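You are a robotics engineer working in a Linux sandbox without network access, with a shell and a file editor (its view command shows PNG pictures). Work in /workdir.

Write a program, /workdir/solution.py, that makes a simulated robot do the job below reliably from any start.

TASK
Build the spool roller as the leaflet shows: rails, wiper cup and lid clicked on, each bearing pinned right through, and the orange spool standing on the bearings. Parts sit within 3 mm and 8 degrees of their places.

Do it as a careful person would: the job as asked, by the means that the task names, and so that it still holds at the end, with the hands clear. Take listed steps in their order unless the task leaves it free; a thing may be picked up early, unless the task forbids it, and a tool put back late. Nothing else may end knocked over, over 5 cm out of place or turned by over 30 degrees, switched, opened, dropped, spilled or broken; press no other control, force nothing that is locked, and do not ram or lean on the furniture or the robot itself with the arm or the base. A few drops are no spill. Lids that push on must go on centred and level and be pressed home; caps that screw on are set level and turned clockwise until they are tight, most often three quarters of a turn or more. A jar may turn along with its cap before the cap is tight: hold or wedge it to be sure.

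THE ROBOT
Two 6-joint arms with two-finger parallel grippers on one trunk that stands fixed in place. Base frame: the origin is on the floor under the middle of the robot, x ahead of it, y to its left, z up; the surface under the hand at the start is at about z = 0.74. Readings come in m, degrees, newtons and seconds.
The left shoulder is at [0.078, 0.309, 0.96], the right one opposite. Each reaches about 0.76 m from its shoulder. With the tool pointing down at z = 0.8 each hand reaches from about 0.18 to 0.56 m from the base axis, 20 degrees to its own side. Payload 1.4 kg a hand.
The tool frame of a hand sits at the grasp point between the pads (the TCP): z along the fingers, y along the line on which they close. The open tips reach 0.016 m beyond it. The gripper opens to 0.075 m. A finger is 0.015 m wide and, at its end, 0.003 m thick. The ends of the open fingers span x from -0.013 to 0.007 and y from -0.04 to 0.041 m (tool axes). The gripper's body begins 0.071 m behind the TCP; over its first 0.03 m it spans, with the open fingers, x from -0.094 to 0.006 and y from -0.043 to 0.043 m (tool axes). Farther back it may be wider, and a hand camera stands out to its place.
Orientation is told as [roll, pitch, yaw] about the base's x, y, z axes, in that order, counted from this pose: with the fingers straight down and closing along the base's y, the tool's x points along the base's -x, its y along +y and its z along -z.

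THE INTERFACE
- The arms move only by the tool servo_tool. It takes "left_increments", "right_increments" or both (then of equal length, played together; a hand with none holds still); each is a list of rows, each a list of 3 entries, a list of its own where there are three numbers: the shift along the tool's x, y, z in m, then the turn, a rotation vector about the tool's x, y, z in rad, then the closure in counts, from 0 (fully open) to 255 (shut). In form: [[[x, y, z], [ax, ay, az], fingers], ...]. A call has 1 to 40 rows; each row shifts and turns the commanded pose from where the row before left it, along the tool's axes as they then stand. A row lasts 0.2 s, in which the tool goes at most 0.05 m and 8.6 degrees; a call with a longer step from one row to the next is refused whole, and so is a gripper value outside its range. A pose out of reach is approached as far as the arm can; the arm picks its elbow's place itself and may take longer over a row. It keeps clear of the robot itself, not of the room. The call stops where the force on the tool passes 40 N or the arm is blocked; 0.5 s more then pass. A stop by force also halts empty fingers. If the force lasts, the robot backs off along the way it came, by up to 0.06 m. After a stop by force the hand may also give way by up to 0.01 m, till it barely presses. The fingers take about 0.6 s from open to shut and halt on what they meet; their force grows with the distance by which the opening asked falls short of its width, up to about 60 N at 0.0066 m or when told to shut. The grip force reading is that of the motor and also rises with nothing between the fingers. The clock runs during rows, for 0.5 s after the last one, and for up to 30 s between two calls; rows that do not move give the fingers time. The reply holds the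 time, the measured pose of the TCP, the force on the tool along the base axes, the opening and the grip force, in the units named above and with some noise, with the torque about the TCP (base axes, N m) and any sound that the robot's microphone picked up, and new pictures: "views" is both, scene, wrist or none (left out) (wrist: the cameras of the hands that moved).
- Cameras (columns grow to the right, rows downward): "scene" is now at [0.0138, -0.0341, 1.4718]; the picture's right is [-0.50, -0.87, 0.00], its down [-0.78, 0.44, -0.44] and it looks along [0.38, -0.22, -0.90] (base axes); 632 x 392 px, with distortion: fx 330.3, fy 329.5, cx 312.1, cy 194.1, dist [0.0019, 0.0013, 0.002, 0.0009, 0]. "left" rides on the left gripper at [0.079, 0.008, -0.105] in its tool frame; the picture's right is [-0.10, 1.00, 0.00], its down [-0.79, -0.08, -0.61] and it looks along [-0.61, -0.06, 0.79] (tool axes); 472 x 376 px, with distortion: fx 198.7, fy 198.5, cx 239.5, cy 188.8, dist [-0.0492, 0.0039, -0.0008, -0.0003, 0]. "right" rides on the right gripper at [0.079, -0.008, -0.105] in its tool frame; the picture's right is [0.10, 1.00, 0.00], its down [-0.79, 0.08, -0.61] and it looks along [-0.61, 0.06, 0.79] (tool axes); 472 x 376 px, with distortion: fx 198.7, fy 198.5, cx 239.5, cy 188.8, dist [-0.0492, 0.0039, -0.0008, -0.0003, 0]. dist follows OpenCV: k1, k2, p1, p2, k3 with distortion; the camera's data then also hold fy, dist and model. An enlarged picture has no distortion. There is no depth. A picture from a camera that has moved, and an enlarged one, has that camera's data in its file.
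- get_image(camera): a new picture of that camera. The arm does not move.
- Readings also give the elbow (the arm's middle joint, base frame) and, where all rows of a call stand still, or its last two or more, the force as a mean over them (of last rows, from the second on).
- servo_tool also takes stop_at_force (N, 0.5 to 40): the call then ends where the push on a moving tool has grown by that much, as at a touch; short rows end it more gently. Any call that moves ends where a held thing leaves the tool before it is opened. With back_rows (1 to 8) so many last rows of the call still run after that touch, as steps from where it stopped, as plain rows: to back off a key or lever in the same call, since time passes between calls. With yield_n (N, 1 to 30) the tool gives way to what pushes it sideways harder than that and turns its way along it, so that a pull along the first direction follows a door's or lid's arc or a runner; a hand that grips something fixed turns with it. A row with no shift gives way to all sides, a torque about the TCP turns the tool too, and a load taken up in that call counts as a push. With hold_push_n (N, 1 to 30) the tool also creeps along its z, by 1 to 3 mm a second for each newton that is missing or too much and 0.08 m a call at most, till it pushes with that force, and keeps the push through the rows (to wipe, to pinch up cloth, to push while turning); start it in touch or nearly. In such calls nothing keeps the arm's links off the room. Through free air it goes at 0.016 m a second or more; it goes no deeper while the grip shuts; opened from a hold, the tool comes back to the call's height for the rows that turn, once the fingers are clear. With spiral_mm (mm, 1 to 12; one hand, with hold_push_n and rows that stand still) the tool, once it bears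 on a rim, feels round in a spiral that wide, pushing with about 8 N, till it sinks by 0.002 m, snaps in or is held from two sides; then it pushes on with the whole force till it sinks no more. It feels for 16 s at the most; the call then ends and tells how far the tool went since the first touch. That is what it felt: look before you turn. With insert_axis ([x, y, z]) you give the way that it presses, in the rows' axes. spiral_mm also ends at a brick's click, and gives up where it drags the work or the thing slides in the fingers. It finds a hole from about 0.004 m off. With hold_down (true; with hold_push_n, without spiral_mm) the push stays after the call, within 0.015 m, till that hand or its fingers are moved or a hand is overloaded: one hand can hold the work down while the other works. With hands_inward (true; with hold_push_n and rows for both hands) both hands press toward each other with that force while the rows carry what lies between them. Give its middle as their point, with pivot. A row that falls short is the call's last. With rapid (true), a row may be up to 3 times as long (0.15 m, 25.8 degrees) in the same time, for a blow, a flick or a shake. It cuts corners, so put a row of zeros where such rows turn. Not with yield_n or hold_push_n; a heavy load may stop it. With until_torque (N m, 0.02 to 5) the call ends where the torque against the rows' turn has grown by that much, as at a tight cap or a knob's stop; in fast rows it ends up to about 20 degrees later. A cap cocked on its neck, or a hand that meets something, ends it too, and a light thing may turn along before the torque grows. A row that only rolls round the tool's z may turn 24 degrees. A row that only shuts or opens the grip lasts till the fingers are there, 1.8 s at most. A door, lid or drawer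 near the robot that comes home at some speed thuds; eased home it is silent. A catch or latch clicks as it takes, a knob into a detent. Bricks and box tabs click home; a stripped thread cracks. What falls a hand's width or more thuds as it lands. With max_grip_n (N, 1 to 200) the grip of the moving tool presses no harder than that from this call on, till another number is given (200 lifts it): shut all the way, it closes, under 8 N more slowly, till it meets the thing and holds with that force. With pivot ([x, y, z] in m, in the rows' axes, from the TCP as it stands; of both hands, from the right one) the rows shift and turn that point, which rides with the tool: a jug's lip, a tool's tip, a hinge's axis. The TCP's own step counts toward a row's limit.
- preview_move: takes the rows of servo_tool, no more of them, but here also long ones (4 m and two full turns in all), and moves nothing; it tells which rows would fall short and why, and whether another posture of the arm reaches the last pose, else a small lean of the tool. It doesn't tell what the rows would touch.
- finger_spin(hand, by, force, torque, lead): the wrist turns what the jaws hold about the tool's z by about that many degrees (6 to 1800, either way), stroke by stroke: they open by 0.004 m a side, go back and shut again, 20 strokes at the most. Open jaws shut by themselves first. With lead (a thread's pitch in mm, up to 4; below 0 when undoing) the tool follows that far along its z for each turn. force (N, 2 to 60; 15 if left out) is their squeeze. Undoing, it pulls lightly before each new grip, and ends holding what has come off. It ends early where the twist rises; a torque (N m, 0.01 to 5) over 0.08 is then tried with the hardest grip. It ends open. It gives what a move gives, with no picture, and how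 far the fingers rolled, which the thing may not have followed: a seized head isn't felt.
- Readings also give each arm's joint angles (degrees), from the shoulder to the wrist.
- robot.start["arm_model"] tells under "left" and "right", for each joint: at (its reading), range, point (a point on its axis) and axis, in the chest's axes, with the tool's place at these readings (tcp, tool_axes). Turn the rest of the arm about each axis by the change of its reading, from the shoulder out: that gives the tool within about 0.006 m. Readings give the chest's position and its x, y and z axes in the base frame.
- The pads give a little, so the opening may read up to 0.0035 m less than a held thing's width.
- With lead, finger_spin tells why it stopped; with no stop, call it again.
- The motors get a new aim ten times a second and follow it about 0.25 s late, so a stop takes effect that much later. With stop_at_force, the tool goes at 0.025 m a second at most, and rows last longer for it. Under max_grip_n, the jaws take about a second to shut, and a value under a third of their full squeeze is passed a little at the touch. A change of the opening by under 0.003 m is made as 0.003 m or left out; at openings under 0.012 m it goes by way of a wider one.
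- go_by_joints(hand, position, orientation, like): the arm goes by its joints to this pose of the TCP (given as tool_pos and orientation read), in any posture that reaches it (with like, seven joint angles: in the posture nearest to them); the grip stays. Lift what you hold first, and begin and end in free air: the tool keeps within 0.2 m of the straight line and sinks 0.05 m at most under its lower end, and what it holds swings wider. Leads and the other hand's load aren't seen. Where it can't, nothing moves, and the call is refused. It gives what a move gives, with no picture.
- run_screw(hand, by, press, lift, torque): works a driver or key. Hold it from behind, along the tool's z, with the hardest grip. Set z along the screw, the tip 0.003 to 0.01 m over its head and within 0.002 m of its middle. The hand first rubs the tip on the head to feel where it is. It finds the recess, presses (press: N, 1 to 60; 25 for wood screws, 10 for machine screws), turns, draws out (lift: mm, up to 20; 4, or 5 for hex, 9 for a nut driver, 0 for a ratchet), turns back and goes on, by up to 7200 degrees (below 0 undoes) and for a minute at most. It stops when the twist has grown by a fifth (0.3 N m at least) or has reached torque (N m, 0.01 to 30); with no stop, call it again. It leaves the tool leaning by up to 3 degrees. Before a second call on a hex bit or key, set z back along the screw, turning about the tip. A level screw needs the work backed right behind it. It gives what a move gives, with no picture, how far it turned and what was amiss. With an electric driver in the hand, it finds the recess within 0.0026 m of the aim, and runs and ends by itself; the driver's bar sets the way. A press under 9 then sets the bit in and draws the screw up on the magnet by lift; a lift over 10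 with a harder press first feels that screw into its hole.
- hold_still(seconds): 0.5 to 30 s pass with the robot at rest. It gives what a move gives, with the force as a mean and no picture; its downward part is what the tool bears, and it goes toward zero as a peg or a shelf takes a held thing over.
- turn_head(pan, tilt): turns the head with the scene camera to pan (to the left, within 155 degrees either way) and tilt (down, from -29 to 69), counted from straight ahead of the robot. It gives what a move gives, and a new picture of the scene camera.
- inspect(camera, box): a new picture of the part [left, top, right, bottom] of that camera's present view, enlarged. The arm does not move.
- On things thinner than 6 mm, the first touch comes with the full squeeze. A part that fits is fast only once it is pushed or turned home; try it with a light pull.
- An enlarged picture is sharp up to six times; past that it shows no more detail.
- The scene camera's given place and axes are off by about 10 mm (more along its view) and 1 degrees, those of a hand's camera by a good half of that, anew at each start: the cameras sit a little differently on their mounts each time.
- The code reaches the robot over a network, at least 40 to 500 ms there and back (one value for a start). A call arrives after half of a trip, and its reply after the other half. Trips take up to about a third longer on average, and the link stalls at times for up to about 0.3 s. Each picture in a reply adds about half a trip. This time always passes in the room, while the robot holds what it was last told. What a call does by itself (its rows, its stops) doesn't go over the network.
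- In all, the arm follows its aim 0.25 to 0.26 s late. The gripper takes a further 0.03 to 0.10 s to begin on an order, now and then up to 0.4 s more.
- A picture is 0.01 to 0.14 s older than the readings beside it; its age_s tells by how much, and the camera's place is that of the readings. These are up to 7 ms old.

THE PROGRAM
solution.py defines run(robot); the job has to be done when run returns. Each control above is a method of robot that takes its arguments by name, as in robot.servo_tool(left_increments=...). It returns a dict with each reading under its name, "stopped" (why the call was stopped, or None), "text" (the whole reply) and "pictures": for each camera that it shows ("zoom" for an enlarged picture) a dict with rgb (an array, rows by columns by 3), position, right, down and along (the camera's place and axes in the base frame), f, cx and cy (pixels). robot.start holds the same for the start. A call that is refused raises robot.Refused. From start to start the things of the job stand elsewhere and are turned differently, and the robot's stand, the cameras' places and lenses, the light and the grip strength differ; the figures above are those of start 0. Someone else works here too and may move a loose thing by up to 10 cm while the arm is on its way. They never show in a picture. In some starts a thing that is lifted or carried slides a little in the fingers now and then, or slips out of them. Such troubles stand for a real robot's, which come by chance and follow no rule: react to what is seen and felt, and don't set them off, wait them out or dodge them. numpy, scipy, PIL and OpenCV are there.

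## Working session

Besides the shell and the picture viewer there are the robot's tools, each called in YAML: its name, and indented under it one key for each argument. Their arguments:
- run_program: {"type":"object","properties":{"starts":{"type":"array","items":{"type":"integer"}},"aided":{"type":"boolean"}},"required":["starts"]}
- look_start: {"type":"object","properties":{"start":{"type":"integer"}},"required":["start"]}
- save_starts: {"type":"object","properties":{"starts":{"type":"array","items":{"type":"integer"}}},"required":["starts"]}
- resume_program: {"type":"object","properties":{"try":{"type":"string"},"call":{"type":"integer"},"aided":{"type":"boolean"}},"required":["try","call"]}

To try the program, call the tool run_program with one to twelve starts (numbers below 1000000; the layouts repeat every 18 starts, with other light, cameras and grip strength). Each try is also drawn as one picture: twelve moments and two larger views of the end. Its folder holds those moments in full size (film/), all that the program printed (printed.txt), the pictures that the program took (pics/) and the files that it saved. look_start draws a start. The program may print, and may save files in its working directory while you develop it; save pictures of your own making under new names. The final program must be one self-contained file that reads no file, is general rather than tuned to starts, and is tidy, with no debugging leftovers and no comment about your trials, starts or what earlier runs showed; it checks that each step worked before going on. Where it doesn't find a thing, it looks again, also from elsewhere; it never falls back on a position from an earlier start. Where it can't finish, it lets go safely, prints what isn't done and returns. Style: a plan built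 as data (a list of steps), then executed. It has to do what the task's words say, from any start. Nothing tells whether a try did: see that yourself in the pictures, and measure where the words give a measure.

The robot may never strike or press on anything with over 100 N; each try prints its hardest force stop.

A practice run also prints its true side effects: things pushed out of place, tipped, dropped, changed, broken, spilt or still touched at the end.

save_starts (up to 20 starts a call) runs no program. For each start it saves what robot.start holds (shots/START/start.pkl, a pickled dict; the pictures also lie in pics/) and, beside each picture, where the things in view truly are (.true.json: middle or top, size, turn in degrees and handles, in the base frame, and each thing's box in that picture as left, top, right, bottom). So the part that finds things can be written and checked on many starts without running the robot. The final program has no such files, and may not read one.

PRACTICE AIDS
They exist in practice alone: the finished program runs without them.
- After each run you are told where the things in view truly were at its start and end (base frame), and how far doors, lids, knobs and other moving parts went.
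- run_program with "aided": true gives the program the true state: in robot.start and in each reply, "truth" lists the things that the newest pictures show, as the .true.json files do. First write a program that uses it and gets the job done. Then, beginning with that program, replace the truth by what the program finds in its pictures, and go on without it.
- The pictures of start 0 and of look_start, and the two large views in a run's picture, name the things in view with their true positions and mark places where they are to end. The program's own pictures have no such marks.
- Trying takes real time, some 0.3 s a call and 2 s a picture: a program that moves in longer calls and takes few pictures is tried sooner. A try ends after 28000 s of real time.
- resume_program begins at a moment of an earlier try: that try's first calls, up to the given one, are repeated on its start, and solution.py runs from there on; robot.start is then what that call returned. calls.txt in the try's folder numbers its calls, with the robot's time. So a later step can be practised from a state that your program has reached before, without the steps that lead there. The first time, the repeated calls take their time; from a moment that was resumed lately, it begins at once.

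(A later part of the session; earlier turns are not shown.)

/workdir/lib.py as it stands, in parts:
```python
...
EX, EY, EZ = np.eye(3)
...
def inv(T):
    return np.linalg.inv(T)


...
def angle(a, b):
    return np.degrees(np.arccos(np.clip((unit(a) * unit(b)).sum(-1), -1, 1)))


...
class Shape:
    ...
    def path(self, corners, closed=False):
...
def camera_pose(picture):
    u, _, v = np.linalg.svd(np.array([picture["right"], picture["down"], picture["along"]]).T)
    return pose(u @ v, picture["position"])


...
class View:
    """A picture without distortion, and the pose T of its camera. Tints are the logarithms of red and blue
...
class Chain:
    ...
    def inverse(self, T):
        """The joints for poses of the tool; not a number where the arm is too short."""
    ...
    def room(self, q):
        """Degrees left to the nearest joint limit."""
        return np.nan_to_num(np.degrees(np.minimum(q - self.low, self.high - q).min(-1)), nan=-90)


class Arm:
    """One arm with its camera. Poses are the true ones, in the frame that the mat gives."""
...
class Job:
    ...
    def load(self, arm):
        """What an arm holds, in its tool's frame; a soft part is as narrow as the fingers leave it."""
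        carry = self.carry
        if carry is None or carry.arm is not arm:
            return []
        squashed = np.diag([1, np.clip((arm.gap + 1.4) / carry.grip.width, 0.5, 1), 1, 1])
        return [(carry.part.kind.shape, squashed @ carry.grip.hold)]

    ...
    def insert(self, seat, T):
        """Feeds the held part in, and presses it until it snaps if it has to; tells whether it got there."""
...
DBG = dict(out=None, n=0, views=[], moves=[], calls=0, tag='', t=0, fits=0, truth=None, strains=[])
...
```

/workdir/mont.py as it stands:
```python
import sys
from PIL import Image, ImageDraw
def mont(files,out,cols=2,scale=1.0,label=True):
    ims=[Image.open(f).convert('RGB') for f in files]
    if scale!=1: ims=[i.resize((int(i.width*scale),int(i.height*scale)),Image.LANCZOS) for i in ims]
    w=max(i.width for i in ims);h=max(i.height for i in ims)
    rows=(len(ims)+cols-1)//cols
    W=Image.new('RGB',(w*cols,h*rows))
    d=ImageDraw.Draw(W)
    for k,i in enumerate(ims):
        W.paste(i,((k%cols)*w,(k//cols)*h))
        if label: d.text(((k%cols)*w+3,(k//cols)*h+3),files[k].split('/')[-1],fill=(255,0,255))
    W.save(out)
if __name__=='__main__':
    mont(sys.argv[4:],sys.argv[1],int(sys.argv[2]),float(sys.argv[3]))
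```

```bash
cd /workdir/runs/040_start356 && ls v | grep head | head -5 && sed -n '196,345p' log.txt | grep -vE "fit match|colour|learn|   mat |stamp" | cut -c1-170 | head -90; cd /workdir; python3 mont.py /tmp/m.png 2 0.6 $(ls runs/040_start356/v/*head.png | head -2)
```

```text
001_head.png
017_head.png
018_head.png
019_head.png
034_head.png
   feed left 1.6 [-0.23 -0.19  0.  ] strain 3.4 stalls 0 rot [ 0.14  0.14 -0.16]
   press 5 [-0.72  0.01  0.59] [-0.7, 1.5, 5.4]
   press 8 [-1.19 -0.23  0.21] [3.3, -1.2, 9.2]
   press 11 [-1.27  0.34 -0.47] [-5.3, 3.6, 11.3]
   press 14 [-1.54  0.29 -0.79] [-4.2, 3.3, 12.8]
   !! 127.4 None ['heard: snap']
   press 17 [-2.03  0.32 -1.51] [2.3, -0.6, 16.2]
  insert left rail True left 0.5 clicks 1
  view 14 left left rail t 131.6 call 67
  seated? left rail match 0.91 [0.08 0.05 0.1 ]
== right rail t 131.6 call 67
   route [np.int32(0), np.int32(27), 41] 10
  plan right cost 0.9 [436.87 -89.89 757.75] stop None
   way rise (0, 0) spare 4.8 32
   way rise (40, 120) spare 3.7 51
  view 15 right right rail t 153.4 call 72
  pick look rail match 0.94 [-0.05 -0.01 -0.02]
   settle [-0.21 -2.21  0.09]
   settle [ 1.29 -1.41 -0.8 ]
   settle [0.39 1.47 1.5 ]
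   settle [0.16 1.35 0.81]
   settle [-1.03  0.56  0.1 ]
   settle [-1.12 -1.24 -1.96]
   settle [ 0.4  -0.61 -0.68]
  gripped gap 20.0 tilt 15
  view 16 right right rail t 164.0 call 83
  lifted rail [ 1.54  0.   -0.76]
   way rise (0, 0) spare 1.5 18
DROP right rail travel 13/18 from [ 22.25 -52.71  55.97] t 167.9
   gap after 0.0
TROUBLE right rail the rail has left the fingers
== right rail t 173.5 call 89
   way rise (0, 0) spare 10.0 38
  head view 17
TRUTH blue rail [29.8   8.52 30.04] yaw -90.0 tilt 0
TRUTH blue rail [ 29.8  -68.48  18.04] yaw -89.0 tilt 0
  found rail [448.49  -4.7  757.75] 0.91 z [0. 0. 1.]
  found lid [317.55 -70.51 752.  ] 0.87 z [-0.  0.  1.]
  found cup [271.85 170.   754.  ] 0.81 z [0. 0. 1.]
  found plug [326.57 142.5  752.49] 0.71 z [-0. -0.  1.]
  found pin [394.3  272.06 758.99] 0.79 z [ 0. -1.  0.]
  found pin [346.05 271.88 758.99] 0.77 z [-0. -1.  0.]
  found pin [442.16 272.08 758.99] 0.75 z [-0.01 -1.   -0.  ]
  found pin [490.07 272.06 758.99] 0.74 z [ 0. -1. -0.]
  found bearing [454.99 201.42 758.  ] 0.74 z [ 0.01 -1.   -0.  ]
  found bearing [518.96 201.52 758.  ] 0.73 z [-0.01 -1.   -0.  ]
  found bearing [390.86 201.49 758.  ] 0.72 z [ 0.03 -1.   -0.  ]
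  found bearing [327.44 201.3  757.99] 0.68 z [ 0.01  1.   -0.  ]
  head view 18
  head view 19
   way rise (0, 0) spare 10.0 36
  view 20 left right rail t 212.3 call 130
   way rise (0, 0) spare 10.0 17
  view 21 left right rail t 216.8 call 132
   way rise (0, 0) spare 10.0 17
```

View /tmp/m.png

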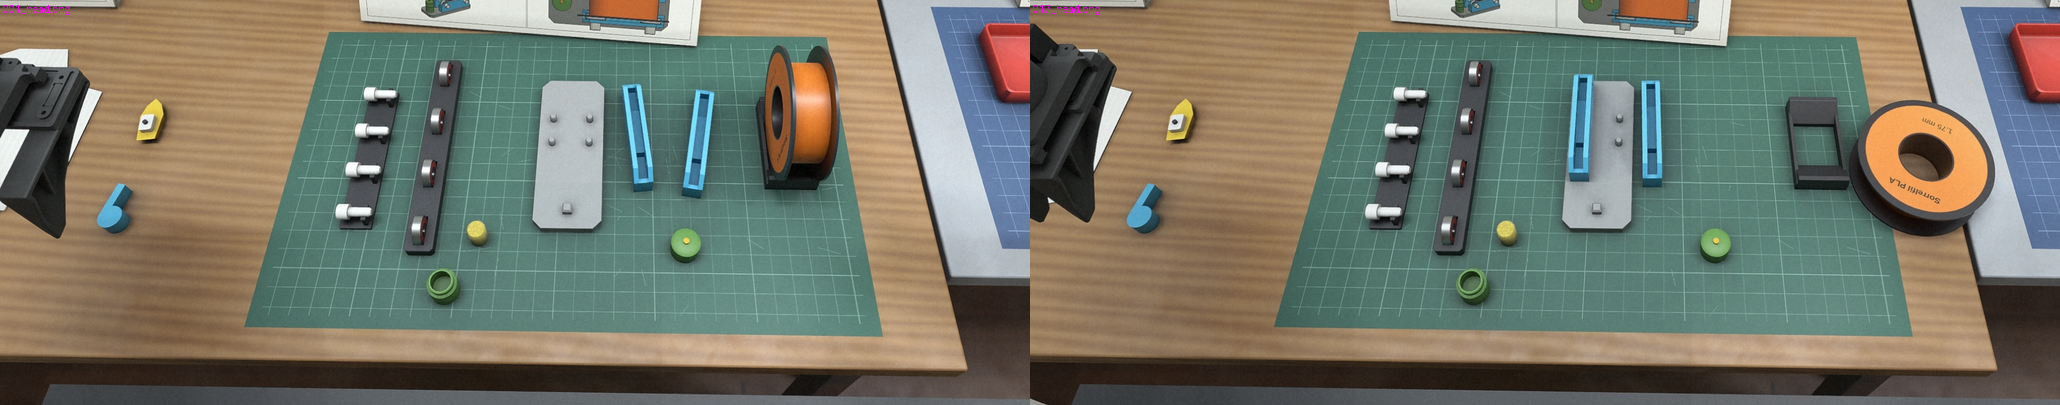

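```bash
cd /workdir/runs/040_start356 && sed -n '345,448p' log.txt | grep -E "view|learn|   mat |pick look|plan|TROUBLE|fit match|==" | cut -c1-170 | head -70; sed -n '590,604p;935,951p' log.txt | cut -c1-170
```

```text
  view 22 left right rail t 221.4 call 134
   mat 282 inl 0.83 sd [0.16 0.13 0.13] d [0.51 0.4  0.02]
   learn left local [-0.4  -0.47 -0.43  0.19 -0.05 -0.03]
  view 23 left right rail t 225.1 call 136
   mat 255 inl 0.76 sd [0.2  0.14 0.12] d [-0.06 -0.13  0.6 ]
   learn left local [-0.44 -0.54 -1.01  0.24 -0.09 -0.04]
  view 24 right right rail t 240.7 call 140
   mat 154 inl 0.93 sd [0.15 0.19 0.18] d [-1.17  2.26 -0.12]
   learn right local [ 0.12  1.    0.02  0.12  0.05 -0.06]
  view 25 right right rail t 245.2 call 142
   mat 205 inl 0.96 sd [0.17 0.11 0.09] d [-0.61 -1.14  0.11]
   learn right local [ 0.49  0.68 -0.59 -0.11 -0.21  0.02]
  view 26 right right rail t 250.7 call 144
   mat 159 inl 0.94 sd [0.19 0.19 0.23] d [0.61 0.75 1.2 ]
   learn right local [-0.46  0.74 -0.73 -0.16 -0.12  0.06]
  view 27 right right rail t 255.2 call 146
   mat 177 inl 0.96 sd [0.2  0.15 0.13] d [-0.51 -0.4   0.09]
   learn right local [-0.15  0.73 -1.1  -0.39 -0.27  0.09]
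   fit match 0.20 n 188 surprise 2.5 [-1.7   2.27 -0.01 -0.    0.   -6.71]
  plan right cost 0.9 [448.49  -4.7  757.75] stop None
  view 28 right right rail t 272.4 call 150
   mat 172 inl 0.95 sd [0.06 0.06 0.06] d [ 1.19 -1.29 -0.76]
   learn right local [-0.31 -0.81  0.29 -0.01  0.05 -0.03]
   fit match 0.92 n 279 surprise 0.0 [-0.01 -0.05 -0.02  0.   -0.02 -0.01]
  pick look rail match 0.92 [-0.01 -0.05 -0.02]
  view 29 right right rail t 281.3 call 159
   fit match 0.78 n 328 surprise 2.2 [ 0.82 -0.06 -1.09 -0.25  0.34  0.38]
   fit match 0.78 n 328 surprise 1.4 [ 0.94 -0.07 -1.25 -0.24  0.4   0.39]
  view 30 right right rail t 284.8 call 161
   mat 182 inl 0.96 sd [0.05 0.05 0.04] d [ 0.26 -0.93 -0.17]
   learn right local [-0.39 -1.42  0.3   0.01  0.   -0.01]
   fit match 0.75 n 329 surprise 1.0 [ 0.07 -0.05 -0.11 -0.21 -0.02  0.34]
   fit match 0.75 n 329 surprise 1.0 [ 0.08 -0.04 -0.13 -0.21 -0.02  0.33]
   fit match 0.85 n 450 surprise 0.0 [ 0.29 -0.19  0.    0.   -0.    0.21]
  view 31 right right rail t 288.3 call 165
   fit match 0.78 n 491 surprise 1.6 [-0.03 -0.02 -0.07 -0.34 -0.03  0.36]
   fit match 0.78 n 491 surprise 1.6 [-0.03 -0.02 -0.08 -0.34 -0.03  0.36]
   fit match 0.91 n 519 surprise 0.7 [ 0.09 -0.05  0.52  0.07 -0.07  0.06]
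  view 32 right right rail t 308.3 call 181
   mat 205 inl 0.96 sd [0.05 0.06 0.05] d [-0.28  0.1  -0.34]
   learn right local [ 0.01 -0.89  0.72  0.08 -0.01 -0.03]
   fit match 0.84 n 466 surprise 0.0 [-0.14 -0.08 -0.    0.   -0.   -0.19]
   fit match 0.89 n 362 surprise 0.0 [-0.16 -0.08  0.17 -0.1  -0.11 -0.05]
== far left bearing t 308.3 call 181
  plan left cost 0.5 [327.44 201.3  757.99] stop None
  view 33 left far left bearing t 324.6 call 185
   mat 214 inl 0.81 sd [0.07 0.07 0.04] d [ 1.09  0.41 -0.39]
   learn left local [-0.8   0.14 -0.29  0.13  0.03 -0.07]
   fit match 0.84 n 189 surprise 0.3 [-0.03  0.15 -0.02 -1.45  0.01 -0.02]
  pick look bearing match 0.00 [-0.03  0.15 -0.02]
TROUBLE far left bearing the bearing is not where it was
== far left bearing t 324.6 call 185
     spool [ 408.93 -263.92  815.99] stamp 0.43 match 0.18 expl 0.17
   way rise (0, 0) spare 10.0 29
   route [np.int32(0), np.int32(1), 3] 2
   route [np.int32(0), np.int32(1), 3] 2
   route [np.int32(0), np.int32(1), 3] 2
   route [np.int32(0), np.int32(1), 3] 4
  plan left cost 0.5 [391.13 201.24 757.99] stop None
   way rise (0, 0) spare 10.0 23
  view 45 left far left bearing t 418.5 call 246
   mat 217 inl 0.72 sd [0.07 0.08 0.05] d [ 0.41  0.69 -0.68]
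   learn left local [-0.44  0.47 -0.11  0.15  0.04 -0.11]
   fit match 0.86 n 191 surprise 0.2 [ 0.17  0.22 -0.03 -0.97  0.01 -0.07]
   colour 0.03
  pick look bearing match 0.00 [ 0.17  0.22 -0.03]
TROUBLE far left bearing the bearing is not where it was
   route [np.int32(0), np.int32(1), 3] 2
   route [np.int32(0), np.int32(2), 3] 2
   route [np.int32(0), np.int32(2), 3] 2
   route [np.int32(0), np.int32(1), 3] 2
  plan left cost 0.5 [228.71 102.07 755.  ] stop None
   way rise (0, 0) spare 1.5 44
  view 69 left far left bearing t 608.4 call 369
   mat 119 inl 0.76 sd [0.18 0.11 0.14] d [ 0.97 -0.12 -1.22]
   learn left local [ 0.39  0.78  1.13  0.06  0.31 -0.16]
   fit match 0.73 n 246 surprise 0.0 [-0.06 -0.    0.   -0.    0.08 -0.33]
   colour 0.53
  pick look bearing match 0.73 [-0.06 -0.    0.  ]
   settle [-0.39 -0.64  0.64]
   settle [-0.57 -0.48 -0.27]
   settle [-0.43 -0.29 -0.16]
  gripped gap 0.0 tilt 0
TROUBLE far left bearing the fingers did not get the bearing
```

```bash
cd /workdir && python3 mont.py /tmp/m.png 4 1 runs/040_start356/v/002.png runs/040_start356/v/003.png runs/040_start356/v/045.png runs/040_start356/v/069.png; cat > /tmp/t.py <<'EOF'
import sys; sys.path.insert(0,'/workdir/dev')
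from data import *
import lib
lib.DBG['out']=sys.stdout
for n in (2,3,4,5,10,12,20,33,45):
    try: d=pickle.load(open('/workdir/runs/040_start356/v/%03d.pkl'%n,'rb'))
    except Exception as e: continue
    v=View(d['picture']); raw=v.tints+v.cast
    v.T=d['T']
    print(n,d['side'],d['tag'],'cast',v.cast,'mat share %.2f'%v.mat.mean(), 'median raw',np.median(raw.reshape(-1,2),0))
EOF
python3 /tmp/t.py; grep -h "colour" runs/040_start356/log.txt | head -30 | tr -d '\n'
```

```text
2 left left rail cast [0.08 0.1 ] mat share 0.86 median raw [-0.12 -0.01]
3 left left rail cast [-0.09  0.09] mat share 0.48 median raw [-0.27 -0.02]
4 left left rail cast [-0.1   0.08] mat share 0.47 median raw [-0.27 -0.04]
5 left left rail cast [-0.12  0.09] mat share 0.43 median raw [-0.22 -0.02]
10 left left rail cast [-0.1  0.1] mat share 0.46 median raw [-0.32 -0.01]
12 left left rail cast [-0.11  0.09] mat share 0.48 median raw [-0.38 -0.01]
20 left right rail cast [-0.1   0.09] mat share 0.29 median raw [-0.11 -0.01]
33 left far left bearing cast [-0.09  0.09] mat share 0.73 median raw [-0.38 -0.03]
45 left far left bearing cast [-0.07  0.1 ] mat share 0.63 median raw [-0.36 -0.02]
   colour 1.00   colour 0.96   colour 0.96   colour 0.99   colour 0.99   colour 0.99   colour 0.99   colour 1.00   colour 1.00   colour 0.98   colour 0.98   colour 1.00   colour 0.94   colour 0.94   colour 0.92   colour 0.92   colour 0.94   colour 0.94   colour 1.00   colour 0.02   colour 0.03   colour 0.10   colour 0.53   colour 0.00
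```

View /tmp/m.png

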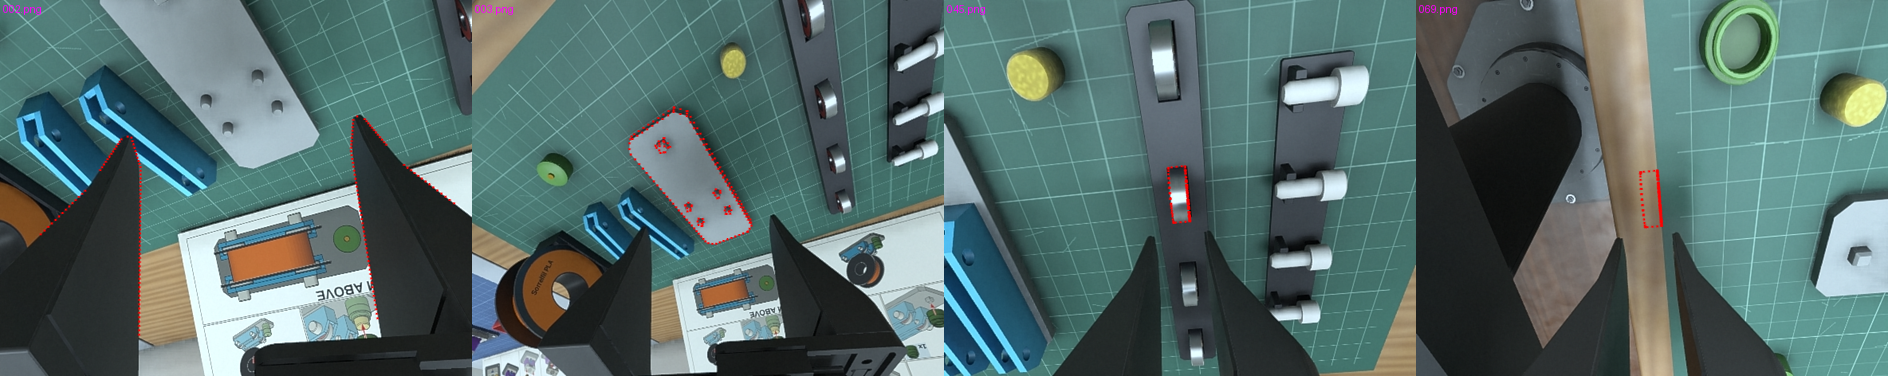

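```bash
cd /workdir && cat > dev/t_cast.py <<'EOF'
import sys; sys.path.insert(0,'/workdir/dev')
from data import *
for f in sorted(glob.glob('/workdir/runs/03[4578]_*')+glob.glob('/workdir/runs/040_*')):
    c={'left':[],'right':[]}
    for n in range(2,12):
        try: d=pickle.load(open(f+'/v/%03d.pkl'%n,'rb'))
        except Exception: continue
        if len(c[d['side']])<4: c[d['side']].append(View(d['picture']).cast)
    out=''
    for s,x in c.items():
        x=np.array(x); m=np.median(x[1:],0); e=np.abs(x-m).max(1)
        out+=' %s %s dev %s'%(s[0],m,e)
        if e.max()>.05: out+=' <<<'
    if '<<<' in out: print(f[-12:],out)
EOF
python3 dev/t_cast.py; for s in 360 365; do echo "#### $s"; grep -nE "^==|DROP |TROUBLE|  plan|pick look|set down|gripped|lifted|TRUTH" runs/040_start$s/log.txt | awk '/DROP /{c++} c>=(s==360?2:1)' s=$s | cut -c1-170 | head -42; done
```

```text
034_start269  l [-0.03  0.03] dev [0.02 0.   0.   0.02] r [-0.05  0.03] dev [0.08 0.01 0.   0.01] <<<
035_start293  l [-0.09  0.04] dev [0.1  0.02 0.   0.  ] <<< r [ 0.01 -0.03] dev [0.01 0.01 0.   0.01]
035_start296  l [0.03 0.  ] dev [0.05 0.   0.   0.04] <<< r [ 0.05 -0.03] dev [0.02 0.01 0.   0.01]
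040_start356  l [-0.1   0.09] dev [0.18 0.02 0.   0.02] <<< r [-0.02  0.03] dev [0.01 0.01 0.   0.01]
#### 360
597:DROP far left pin travel 20/28 from [ 36.11 102.66  68.35] t 363.5
599:TROUBLE far left pin the pin has left the fingers
600:== far left pin t 369.3 call 274
604:TRUTH white axle pin [31.86 89.72  7.04] yaw -155.0 tilt 81
605:TRUTH white axle pin [-35.14 224.72  19.04] yaw 180.0 tilt 90
606:TRUTH white axle pin [ 12.86 224.72  19.04] yaw 180.0 tilt 90
607:TRUTH white axle pin [ 60.86 224.72  19.04] yaw 0.0 tilt 90
661:  plan left cost 2.6 [455.06 105.79 759.  ] stop None
668:  pick look pin match 0.83 [0.01 0.84 0.04]
676:  gripped gap 14.6 tilt 20
682:  lifted pin [0.66 0.01 0.27]
739:== near left pin t 460.9 call 332
743:  plan left cost 1.3 [503.4  105.97 759.  ] stop None
751:  pick look pin match 0.83 [-0.35  0.45  0.03]
760:  gripped gap 14.6 tilt 16
766:  lifted pin [ 0.66 -0.02  0.18]
820:== far right pin t 532.6 call 381
823:  plan right cost 5.8 [522.54 -29.59 747.08] stop None
831:  pick look pin match 0.90 [-0.81 -0.15  0.02]
832:TROUBLE far right pin the hand has no room
833:== far right pin t 553.5 call 387
837:TRUTH white axle pin [31.93 89.03  7.03] yaw -155.0 tilt 81
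838:TRUTH white axle pin [60.93 30.03 39.03] yaw -180.0 tilt 90
839:TRUTH white axle pin [-23.07  30.03  39.03] yaw 180.0 tilt 90
840:TRUTH white axle pin [ 60.93 224.03  19.03] yaw 0.0 tilt 90
888:  plan left cost 4.4 [551.25 105.99 758.99] stop [405.45 -24.65 747.95]
895:  pick look pin match 0.85 [-0.15  0.55  0.05]
904:  gripped gap 14.7 tilt 16
910:  lifted pin [0.25 0.1  0.09]
921:  set down pin [-1.03  0.34 -0.01]
924:  plan right cost 1.0 [409.85 -24.31 747.09] stop None
932:  pick look pin match 0.90 [0.07 1.46 0.04]
937:  gripped gap 14.6 tilt 6
943:  lifted pin [0.37 0.03 0.03]
999:== near right pin t 674.1 call 468
1001:  plan right cost 4.2 [521.85 -29.66 747.08] stop None
1008:  pick look pin match 0.89 [-0.11 -0.17  0.01]
1009:TROUBLE near right pin the hand has no room
1010:== near right pin t 681.6 call 471
1014:TRUTH white axle pin [31.9  89.55  7.03] yaw -155.0 tilt 81
1015:TRUTH white axle pin [60.9  29.55 39.03] yaw 180.0 tilt 90
1016:TRUTH white axle pin [-23.1   29.55  39.03] yaw 180.0 tilt 90
#### 365
417:DROP far right bearing travel 7/45 from [-99.72 151.32  84.24] t 302.8
419:TROUBLE far right bearing the bearing has left the fingers
420:== far right bearing t 314.7 call 197
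424:TRUTH ball bearing [-110.62  150.28   17.04] yaw 167.0 tilt 180
425:TRUTH ball bearing [-31.62  31.28  38.04] yaw 180.0 tilt 90
426:TRUTH ball bearing [52.38 30.28 38.04] yaw -1.0 tilt 90
427:TRUTH ball bearing [ 83.38 160.28  18.04] yaw 0.0 tilt 90
501:  plan left cost 0.8 [487.7  131.18 758.  ] stop None
508:  pick look bearing match 0.83 [ 0.17 -1.54 -0.03]
517:  gripped gap 8.6 tilt 5
519:  lifted bearing [0. 0. 0.]
556:TROUBLE far right bearing a straight move leaves the arm's reach
557:== far right bearing t 396.3 call 261
561:TRUTH ball bearing [-110.14  150.17   17.04] yaw 167.0 tilt 180
562:TRUTH ball bearing [-31.14  31.17  38.04] yaw 180.0 tilt 90
563:TRUTH ball bearing [52.86 30.17 38.04] yaw -1.0 tilt 90
564:TRUTH ball bearing [ 52.86 -10.83  38.04] yaw 0.0 tilt 90
639:== near right bearing t 422.6 call 278
643:  plan left cost 34.6 [299.11 122.46 744.49] stop [ 277.88 -110.62  744.5 ]
650:  pick look bearing match 0.80 [ 0.95 -3.85  0.04]
651:TROUBLE near right bearing the hand has no room
652:== near right bearing t 437.4 call 281
656:TRUTH ball bearing [-110.61  150.35   17.04] yaw 167.0 tilt 180
657:TRUTH ball bearing [-31.61  31.35  38.04] yaw 180.0 tilt 90
658:TRUTH ball bearing [52.39 30.35 38.04] yaw -1.0 tilt 90
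659:TRUTH ball bearing [ 52.39 -10.65  38.04] yaw 0.0 tilt 90
729:  plan left cost 34.6 [299.1  122.44 744.49] stop [ 277.88 -110.62  744.5 ]
736:  pick look bearing match 0.83 [ 0.84 -4.23  0.04]
737:TROUBLE near right bearing the hand has no room
738:== near right bearing t 470.6 call 299
742:TRUTH ball bearing [-110.48  150.15   17.04] yaw 167.0 tilt 180
743:TRUTH ball bearing [-31.48  31.15  38.04] yaw 180.0 tilt 90
744:TRUTH ball bearing [52.52 30.15 38.04] yaw -1.0 tilt 90
745:TRUTH ball bearing [ 52.52 -10.85  38.04] yaw 0.0 tilt 90
817:  plan left cost 34.6 [299.07 122.44 744.49] stop [ 277.88 -110.62  744.5 ]
824:  pick look bearing match 0.82 [ 0.87 -3.92  0.04]
825:TROUBLE near right bearing the hand has no room
826:== near right bearing t 503.6 call 317
830:TRUTH ball bearing [-110.5   150.21   17.04] yaw 167.0 tilt 180
831:TRUTH ball bearing [-31.5   31.21  38.04] yaw 180.0 tilt 90
832:TRUTH ball bearing [52.5  30.21 38.04] yaw -1.0 tilt 90
833:TRUTH ball bearing [ 52.5  -10.79  38.04] yaw 0.0 tilt 90
```

```bash
cd /workdir && sed -n '536,556p' runs/040_start365/log.txt | cut -c1-150; echo; sed -n '1837,1975p' runs/040_start355/log.txt | grep -vE "learn|   mat |route|way rise|settle|view " | cut -c1-150 | head -70
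```

```text
   feed left 24.1 [ 2.32 -1.81 -0.  ] strain 9.6 stalls 2 rot [-0.36 -0.41 -0.05]
   feed left 24.1 [ 1.09 -1.   -0.  ] strain 9.9 stalls 3 rot [-0.17 -0.12  0.13]
   feed left 24.6 [-0.77  0.32 -0.  ] strain 3.2 stalls 0 rot [-0.07  0.07  0.1 ]
   feed left 24.6 [-1.52  0.99  0.  ] strain 3.1 stalls 1 rot [0.03 0.17 0.1 ]
   feed left 23.3 [-1.23  0.76  0.  ] strain 3.2 stalls 0 rot [-0.06  0.07 -0.07]
   feed left 23.8 [-0.39  0.32 -0.  ] strain 4.8 stalls 1 rot [-0.06 -0.03 -0.06]
   feed left 24.1 [ 0.88 -0.88 -0.01] strain 5.6 stalls 2 rot [-0.36 -0.32 -0.14]
   feed left 24.2 [ 0.68 -0.3  -0.  ] strain 7.0 stalls 3 rot [-0.06 -0.12 -0.04]
   feed left 25.4 [-1.92  1.53  0.  ] strain 2.8 stalls 0 rot [ 0.24  0.36 -0.11]
   feed left 29.4 [-0.42  0.48  0.  ] strain 6.7 stalls 0 rot [ 0.14  0.17 -0.05]
   feed left 29.4 [-0.33  0.63  0.  ] strain 6.8 stalls 0 rot [ 0.14  0.17 -0.09]
   feed left 24.7 [-2.58  2.61  0.  ] strain 3.2 stalls 0 rot [ 0.14  0.26 -0.09]
   feed left 30.7 [ 2.17 -0.91 -0.  ] strain 10.8 stalls 0 rot [-0.46 -0.61 -0.02]
   feed left 28.9 [ 1.86  0.04 -0.  ] strain 9.4 stalls 0 rot [-0.26 -0.32 -0.04]
   feed left 26.0 [0.85 0.99 0.  ] strain 6.9 stalls 0 rot [-0.06 -0.12 -0.02]
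   feed left 24.7 [0.5  1.34 0.  ] strain 8.0 stalls 0 rot [ 0.04 -0.03 -0.04]
   feed left 20.8 [0.41 1.01 0.  ] strain 6.7 stalls 0 rot [ 0.15  0.27 -0.07]
   feed left 18.6 [0.33 1.12 0.  ] strain 7.0 stalls 0 rot [ 0.24  0.37 -0.02]
   feed left 14.6 [0.96 1.01 0.  ] strain 5.8 stalls 0 rot [ 0.04 -0.03 -0.1 ]
  insert far right bearing True left 19.8 clicks 0
TROUBLE far right bearing a straight move leaves the arm's reach

  stray look plug score 0.47 match 0.68 [-71.14  -3.15  47.28] [ 0.19 -0.73  0.66]
  plan left cost 1.6 [465.76  24.76 790.13] stop None
   fit match 0.64 n 94 surprise 0.8 [ 0.92  0.05 -0.08 -2.15  1.45  0.79]
   colour 0.88
  pick look plug match 0.64 [ 0.92  0.05 -0.08]
  gripped gap 14.6 tilt 12
   fit match 0.44 n 46 surprise 0.1 [ 0.33 -0.05  0.06  0.03  0.2  -0.02]
   colour 0.97
   fit match 0.58 n 47 surprise 0.4 [-2.43 -0.07  6.43  0.03 -0.02 -0.02]
   colour 0.97
  lifted plug [-2.45  0.    6.43]
   fit match 0.60 n 47 surprise 0.2 [-0.06 -0.11  0.01  0.06  0.41  0.02]
   colour 0.97
   fit match 0.60 n 47 surprise 0.2 [-0.9  -0.11  0.39  0.06  0.4   0.02]
   colour 0.97
   fit match 0.77 n 1008 surprise 0.0 [-0.15 -0.08  0.    0.   -0.    0.03]
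   fit match 0.68 n 138 surprise 3.0 [-0.07 -0.25 -1.03  0.2   3.8   0.03]
   colour 1.00
   fit match 0.69 n 138 surprise 2.5 [ 1.21 -0.28 -1.7   0.2   3.43  0.04]
   colour 1.00
   fit match 0.75 n 1773 surprise 1.5 [-0.66 -0.14  0.58  0.13 -0.06 -0.  ]
   feed left 18.9 [0.33 0.67 0.  ] strain 2.7 stalls 0 rot [2.09 3.31 0.26]
   feed left 14.2 [-1.03  1.4  -0.  ] strain 1.4 stalls 0 rot [1.27 2.06 0.2 ]
   feed left 13.5 [0.42 0.66 0.  ] strain 2.2 stalls 1 rot [0.48 0.8  0.29]
   feed left 12.9 [ 1.3  -0.64  0.  ] strain 4.0 stalls 2 rot [-0.17 -0.56 -0.14]
   feed left 12.3 [ 2.49 -2.16  0.  ] strain 6.8 stalls 3 rot [-0.3  -0.46  0.05]
   feed left 12.0 [ 2.46 -2.31  0.  ] strain 9.6 stalls 4 rot [-0.42 -0.62 -0.05]
   feed left 11.8 [ 2.43 -2.05  0.  ] strain 10.7 stalls 5 rot [-0.42 -0.62  0.12]
   feed left 11.9 [ 2.   -1.63  0.  ] strain 11.8 stalls 6 rot [-0.24 -0.51  0.1 ]
   feed left 11.9 [ 1.67 -1.83  0.  ] strain 12.9 stalls 7 rot [-0.3  -0.46  0.02]
   feed left 13.4 [-0.05 -0.41  0.  ] strain 1.0 stalls 0 rot [0.23 0.01 0.06]
   feed left 13.5 [-0.15 -0.71  0.  ] strain 2.7 stalls 1 rot [0.23 0.01 0.06]
   feed left 13.3 [-0.08 -2.3   0.  ] strain 5.5 stalls 2 rot [-0.27 -0.12 -0.1 ]
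   feed left 12.0 [ 1.58 -2.85  0.  ] strain 7.5 stalls 0 rot [-0.36 -0.55 -0.51]
   feed left 11.9 [ 1.57 -2.81  0.  ] strain 10.4 stalls 1 rot [-0.43 -0.5  -0.25]
   feed left 12.0 [ 1.53 -2.33  0.  ] strain 11.5 stalls 2 rot [-0.42 -0.63 -0.21]
   feed left 12.7 [ 1.25 -1.    0.  ] strain 12.3 stalls 3 rot [-0.45 -0.24  0.12]
   feed left 15.6 [-2.51  1.45 -0.  ] strain 1.9 stalls 0 rot [ 0.26  0.47 -0.11]
   feed left 17.5 [ 0.53 -0.85  0.  ] strain 3.4 stalls 1 rot [-0.14 -0.23 -0.05]
   feed left 15.9 [-0.44 -0.73 -0.  ] strain 3.2 stalls 0 rot [-0.13 -0.35  0.  ]
   feed left 16.2 [-0.35 -1.36  0.  ] strain 5.9 stalls 1 rot [-0.19 -0.31 -0.18]
   feed left 15.6 [ 1.58 -3.23  0.  ] strain 8.3 stalls 2 rot [-0.21 -0.04 -0.2 ]
   feed left 13.3 [-0.06 -1.51  0.  ] strain 7.1 stalls 0 rot [-0.28  0.   -0.28]
   feed left 12.9 [ 0.42 -0.79  0.  ] strain 8.6 stalls 1 rot [-0.09 -0.01  0.01]
   feed left 13.0 [ 1.03 -0.74  0.  ] strain 9.3 stalls 2 rot [-0.19 -0.3   0.14]
   feed left 13.3 [ 1.09 -0.55  0.  ] strain 9.9 stalls 3 rot [-0.24 -0.51  0.1 ]
   feed left 12.9 [0.32 0.3  0.  ] strain 9.6 stalls 4 rot [ 0.28  0.21 -0.06]
   feed left 13.0 [0.83 0.11 0.  ] strain 10.0 stalls 5 rot [ 0.11 -0.03  0.09]
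   feed left 12.9 [1.43 0.02 0.  ] strain 10.5 stalls 6 rot [-0.11 -0.48  0.14]
   feed left 13.3 [0.31 0.23 0.  ] strain 10.7 stalls 7 rot [-0.01 -0.19 -0.04]
   feed left 15.6 [0.63 0.49 0.  ] strain 1.4 stalls 0 rot [ 0.18 -0.21  0.12]
   feed left 17.4 [ 0.97 -0.28  0.  ] strain 4.9 stalls 1 rot [ 0.   -0.32  0.06]
   feed left 17.6 [ 1.32 -1.77  0.  ] strain 6.8 stalls 2 rot [-0.39 -0.29  0.08]
   feed left 15.1 [-0.95 -1.02 -0.  ] strain 5.9 stalls 0 rot [ 0.02  0.28 -0.16]
   feed left 15.8 [ 0.8  -1.87  0.  ] strain 9.3 stalls 1 rot [-0.2  -0.18 -0.11]
   feed left 13.9 [-0.25 -0.94  0.  ] strain 8.0 stalls 0 rot [-0.06 -0.28 -0.39]
   feed left 13.5 [ 0.39 -1.03  0.  ] strain 10.0 stalls 1 rot [-0.18 -0.43 -0.12]
   feed left 12.7 [ 0.51 -0.76  0.  ] strain 9.9 stalls 2 rot [ 0.05 -0.11  0.04]
   feed left 12.6 [ 0.75 -1.26  0.  ] strain 10.7 stalls 3 rot [-0.33 -0.2   0.18]
   feed left 12.7 [ 0.87 -1.07  0.  ] strain 11.4 stalls 4 rot [-0.21 -0.05 -0.22]
   feed left 12.9 [ 0.85 -0.76  0.  ] strain 12.0 stalls 5 rot [-0.15  0.03 -0.22]
   feed left 18.2 [ 1.43 -1.09  0.  ] strain 2.2 stalls 0 rot [-0.33 -0.21  0.04]
   feed left 17.6 [ 1.13 -1.4   0.  ] strain 1.3 stalls 1 rot [-0.34 -0.08 -0.12]
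   feed left 19.0 [ 0.94 -1.75  0.  ] strain 3.6 stalls 0 rot [-0.14 -0.22 -0.05]
   feed left 18.9 [ 0.84 -1.75  0.  ] strain 4.5 stalls 0 rot [-0.14 -0.22 -0.05]
   feed left 16.6 [-1.77 -0.33 -0.  ] strain 3.5 stalls 0 rot [-0.03  0.07 -0.05]
   feed left 16.4 [-1.26 -0.94 -0.  ] strain 5.3 stalls 1 rot [-0.15 -0.1  -0.23]
   feed left 15.0 [ 0.45 -0.94  0.  ] strain 5.4 stalls 0 rot [-0.07 -0.28 -0.26]
   feed left 14.7 [ 0.47 -0.74  0.  ] strain 7.0 stalls 1 rot [ 0.05 -0.11 -0.12]
   feed left 12.9 [ 0.88 -0.6   0.  ] strain 7.6 stalls 0 rot [ 0.   -0.32 -0.03]
```

```bash
cd /workdir && sed -n '1473,2310p' runs/040_start357/log.txt | grep -E "found lid|TRUTH green|  plan|pick look|set down|gripped|lifted|TROUBLE|route" | cut -c1-150 | head -60
```

```text
TROUBLE wiper lid the lid has left the fingers
TRUTH green wiper lid [-97.21  73.73  12.04] yaw 0.0 tilt 180
  found lid [384.97  56.74 752.  ] 0.82 z [ 0.  0. -1.]
   no route 0
   no route 0
   route [np.int32(0), np.int32(191), np.int32(108), np.int32(219), np.int32(134), np.int32(207), 240] 18
  plan left cost 19.0 [384.97  56.74 752.  ] stop [375.55  83.28 760.7 ]
  pick look lid match 0.74 [-0.7   0.71  0.01]
  gripped gap 28.8 tilt 45
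  lifted lid [-0.93  0.    0.09]
  set down lid [3.19 0.86 1.25]
TRUTH green wiper lid [-124.31   83.52   12.04] yaw 82.0 tilt 180
  found lid [357.7   66.63 752.  ] 0.81 z [ 0. -0. -1.]
   no route 0
   no route 0
   route [np.int32(0), np.int32(191), np.int32(108), np.int32(219), np.int32(134), np.int32(207), 240] 20
  plan left cost 19.0 [357.7   66.63 752.  ] stop [375.55  83.28 760.7 ]
  pick look lid match 0.81 [-0.67  1.02  0.01]
  gripped gap 28.8 tilt 45
  lifted lid [-0.65  0.    0.21]
  set down lid [ 0.25  1.95 -1.  ]
TRUTH green wiper lid [-128.26   80.56   12.04] yaw -156.0 tilt 180
  found lid [353.48  63.9  752.  ] 0.80 z [ 0.  0. -1.]
   no route 0
   no route 0
   route [np.int32(0), np.int32(191), np.int32(108), np.int32(219), np.int32(134), np.int32(207), 240] 21
  plan left cost 19.1 [353.48  63.9  752.  ] stop [375.55  83.28 760.7 ]
  pick look lid match 0.81 [-0.38  0.85 -0.05]
  gripped gap 28.8 tilt 45
  lifted lid [-0.77  0.   -0.65]
  set down lid [ 2.74  1.11 -0.01]
TRUTH green wiper lid [-122.3    79.53   12.04] yaw -45.0 tilt 180
  found lid [360.14  62.4  752.  ] 0.81 z [ 0.  0. -1.]
   no route 0
   no route 0
   route [np.int32(0), np.int32(191), np.int32(108), np.int32(219), np.int32(134), np.int32(207), 240] 20
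  plan left cost 19.0 [360.14  62.4  752.  ] stop [375.55  83.28 760.7 ]
  pick look lid match 0.81 [-0.59  0.89 -0.  ]
  gripped gap 28.8 tilt 45
  lifted lid [-0.85  0.   -0.03]
  set down lid [2.99 0.63 0.13]
TRUTH green wiper lid [-123.27   83.56   12.04] yaw 33.0 tilt 180
  found lid [358.64  66.36 752.  ] 0.80 z [ 0.  0. -1.]
   no route 0
   no route 0
   route [np.int32(0), np.int32(191), np.int32(108), np.int32(219), np.int32(134), np.int32(207), 240] 20
  plan left cost 19.0 [358.64  66.36 752.  ] stop [375.55  83.28 760.7 ]
  pick look lid match 0.84 [-0.65  1.08  0.02]
  gripped gap 28.8 tilt 45
  lifted lid [-1.21  0.    0.03]
  set down lid [1.46 0.56 0.4 ]
TRUTH green wiper lid [-126.31   82.53   12.04] yaw 119.0 tilt 180
  found lid [356.26  65.73 752.  ] 0.81 z [ 0.  0. -1.]
TRUTH green wiper lid [-126.31   82.53   12.04] yaw 119.0 tilt 180
  found lid [356.24  65.72 752.  ] 0.82 z [ 0. -0. -1.]
   no route 0
   no route 0
   route [np.int32(0), np.int32(191), np.int32(108), np.int32(219), np.int32(134), np.int32(207), 240] 20
  plan left cost 19.0 [356.24  65.72 752.  ] stop [375.55  83.28 760.7 ]
  pick look lid match 0.84 [-0.59  0.92 -0.  ]
```

```bash
cd /workdir && sed -n '501,536p' runs/040_start365/log.txt | cut -c1-150; cat > /tmp/t.py <<'EOF'
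import sys; sys.path.insert(0,'/workdir/dev')
from data import *
class R: pass
r=R(); r.start=pickle.load(open('/workdir/shots/5/start.pkl','rb')); a=Arm(r,'left')
print(np.degrees(a.chain.low),np.degrees(a.chain.high),np.degrees(a.chain.bend))
for n in map(int,sys.argv[1:]):
    d=pickle.load(open('/workdir/runs/040_start365/v/%03d.pkl'%n,'rb')); T=d['tool']; p=d['picture']
    q=a.chain.inverse(camera_pose(p)@inv(a.given_mount))
    print(n,T[:3,3],angle(T[:3,2],-EZ),np.degrees(q),a.chain.room(q))
EOF
python3 /tmp/t.py $(sed -n '501,536p' runs/040_start365/log.txt | grep "view" | awk '{print $2}')
```

```text
  plan left cost 0.8 [487.7  131.18 758.  ] stop None
   way rise (0, 0) spare 10.0 28
  view 36 left far right bearing t 340.1 call 215
   mat 110 inl 0.97 sd [0.12 0.09 0.07] d [-0.6   0.12  1.05]
   learn left local [ 0.41 -0.29 -1.04  0.24  0.13 -0.03]
   fit match 0.83 n 128 surprise 1.8 [ 0.17 -1.54 -0.03 -0.44 -0.02 -4.91]
   colour 1.00
  pick look bearing match 0.83 [ 0.17 -1.54 -0.03]
   settle [2.34 0.86 0.34]
   settle [ 0.25  0.34 -2.39]
   settle [ 0.97 -1.26  2.74]
   settle [-0.02 -0.9   0.65]
   settle [-3.9  -0.51 -1.85]
   settle [ 1.26 -0.92  0.  ]
   settle [ 1.36 -0.92  0.1 ]
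   settle [-0.72  0.61 -2.31]
  gripped gap 8.6 tilt 5
  view 37 left far right bearing t 351.9 call 228
  lifted bearing [0. 0. 0.]
   way rise (40, 40) spare 1.5 27
  view 38 left far right bearing t 358.4 call 230
   mat 193 inl 0.97 sd [0.09 0.08 0.05] d [-0.83  0.54 -1.73]
   learn left local [ 0.61  0.48  0.15 -0.06 -0.07  0.01]
   fit match 0.83 n 757 surprise 0.0 [-0.39 -0.16  0.    0.    0.   -0.14]
   settle [ 0.98 -1.23 -0.92]
   settle [-0.96  0.19 -5.25]
  view 39 left far right bearing t 361.7 call 234
   fit match 0.83 n 711 surprise 0.8 [-0.07 -0.27  0.37  0.14  0.   -0.  ]
   feed left 28.5 [ 0.55 -0.59 -0.  ] strain 3.5 stalls 0 rot [-0.08  0.02 -0.  ]
   feed left 26.0 [-0.31  0.37  0.  ] strain 2.9 stalls 0 rot [0.13 0.17 0.02]
   feed left 25.4 [ 0.17 -0.4  -0.  ] strain 3.2 stalls 1 rot [-0.06  0.07  0.  ]
   feed left 25.5 [-0.24 -0.27 -0.  ] strain 3.9 stalls 0 rot [-0.18 -0.02  0.3 ]
   feed left 25.4 [ 0.6  -0.82 -0.  ] strain 5.9 stalls 1 rot [-0.38 -0.32  0.29]
   feed left 24.0 [ 0.65 -0.47 -0.  ] strain 6.0 stalls 0 rot [-0.06 -0.02 -0.13]
   feed left 24.1 [ 0.36 -0.46 -0.  ] strain 8.2 stalls 1 rot [-0.36 -0.32 -0.1 ]
   feed left 24.1 [ 2.32 -1.81 -0.  ] strain 9.6 stalls 2 rot [-0.36 -0.41 -0.05]
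[-173.  -88.    2.  -88.  -88. -118.] [148. 118. 175.  88.  88. 118.] 13.760991381965809
36 [0.48 0.13 0.83] 4.938937249198799 [-18.65  51.01  65.05  62.26   0.09 -23.81] 25.743380356128295
37 [0.49 0.13 0.8 ] 4.275839003930381 [-18.64  55.22  63.79  59.63   0.67 -18.8 ] 28.366866151672884
38 [ 0.46 -0.04  0.84] 10.071757489519458 [-38.54  68.85  28.94  77.13  -4.56 -37.64] 10.871610343800535
39 [ 0.46 -0.04  0.82] 9.97366374332201 [-38.51  70.3   29.55  75.07  -4.08 -37.7 ] 12.925666263614636
```

```bash
cd /workdir && grep -B7 "stray look" runs/040_start363/log.txt | grep "  view" | head -2; grep -B7 "stray look" runs/040_start355/log.txt | grep "  view" | head -2; grep -c "stray look" runs/040_*/log.txt; grep -B7 "stray look" runs/040_start358/log.txt | grep -E "  view|stray look" | head -8;  grep -B7 "stray look" runs/040_start361/log.txt | grep -E "  view|stray look" | head -8; cat dev/t_top.py
```

```text
  view 95 right near right pin t 863.6 call 533
  view 96 right near right pin t 864.8 call 535
  view 135 left felt plug t 1373.8 call 819
  view 136 left felt plug t 1375.2 call 821
runs/040_start354/log.txt:0
runs/040_start355/log.txt:3
runs/040_start356/log.txt:0
runs/040_start357/log.txt:0
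runs/040_start358/log.txt:16
runs/040_start359/log.txt:4
runs/040_start360/log.txt:0
runs/040_start361/log.txt:5
runs/040_start362/log.txt:5
runs/040_start363/log.txt:15
runs/040_start364/log.txt:0
runs/040_start365/log.txt:0
  view 102 left felt plug t 1244.2 call 703
  stray look plug score 0.46 match 0.44 [-57.38   4.97  39.06] [-0.39  0.92 -0.05]
  view 103 left felt plug t 1245.8 call 705
  stray look plug score 0.40 match 0.21 [-62.87   3.54  52.75] [-0.28 -0.45  0.85]
  view 104 left felt plug t 1247.4 call 707
  stray look plug score 0.36 match 0.00 [-63.08   3.59  53.03] [-0.54  0.52  0.66]
  view 105 left felt plug t 1249.0 call 709
  stray look plug score 0.35 match 0.69 [-62.8    3.77  52.32] [-0.    0.81 -0.59]
  view 52 right near right bearing t 472.9 call 278
  stray look bearing score 0.50 match 0.00 [-102.14 -374.58   14.38] [-0.    0.95 -0.33]
  view 53 right near right bearing t 476.3 call 280
  stray look bearing score 0.48 match 0.00 [ -11.38 -376.22   13.29] [ 0.01 -0.96  0.27]
  view 54 right near right bearing t 479.8 call 282
  stray look bearing score 0.48 match 0.72 [-106.01 -379.01   18.31] [-0.01  0.94 -0.33]
  view 55 right near right bearing t 483.5 call 284
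  stray look bearing score 0.47 match 0.00 [  -6.22 -376.24   13.18] [-0.01  0.96 -0.27]
import sys; sys.path.insert(0,'/workdir/dev')
from t_plan import *
import lib
for L in map(int,sys.argv[1:]):
    arms,parts,fixed,base,bounds=world(L)
    seatof={k:[s for s in PLAN if s.kind is k][0] for k in KINDS[1:]}
    for kind,k in ((PIN,2),(BEARING,2),(CUP,1),(CUP,2),(LID,1),(PLUG,1)):
        p=[q for q in parts if q.kind is kind][0]; old=p.pose
        others=[q.body for q in parts if q is not p and q.kind in (CUP,LID,PLUG,SPOOL)]+fixed
        spots=free_spots(arms,p,bounds,others); t=time.time(); desc=''
        p.pose=moved(turn(EZ,63)@kind.resting(kind.rests[k]),spots[1])
        for it in range(5):
            c=plan_carry(arms,p,seatof[kind],base,others,free_spots(arms,p,bounds,others)[:3],[0,kind.rights,-kind.rights])
            if c is None: desc+='FAIL'; break
            T1=best_pick(c.arm,kind,p.pose,c.grip,others,kind.rolls)[1]
            if c.stop is None: desc+='%s%.0f seat'%(c.arm.side[0],c.cost); break
            T2=best_pick(c.arm,kind,c.stop,c.grip,others)[1]
            desc+='%s%.0f(%.0f,%.0f)%s>'%(c.arm.side[0],c.cost,angle(T1[:3,2],-EZ),angle(T2[:3,2],-EZ),'T'*int(c.topples))
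            mid=apply(c.stop,kind.centre)*(1,1,0)+TABLE*EZ
            p.pose=min(stopping_places(kind,[mid]),key=lambda P:np.abs(P-c.stop).sum())
        print(L,kind.name,k,np.round(spots[1][:2],2),desc,'%.0fs'%(time.time()-t),flush=True)
        p.pose=old
```

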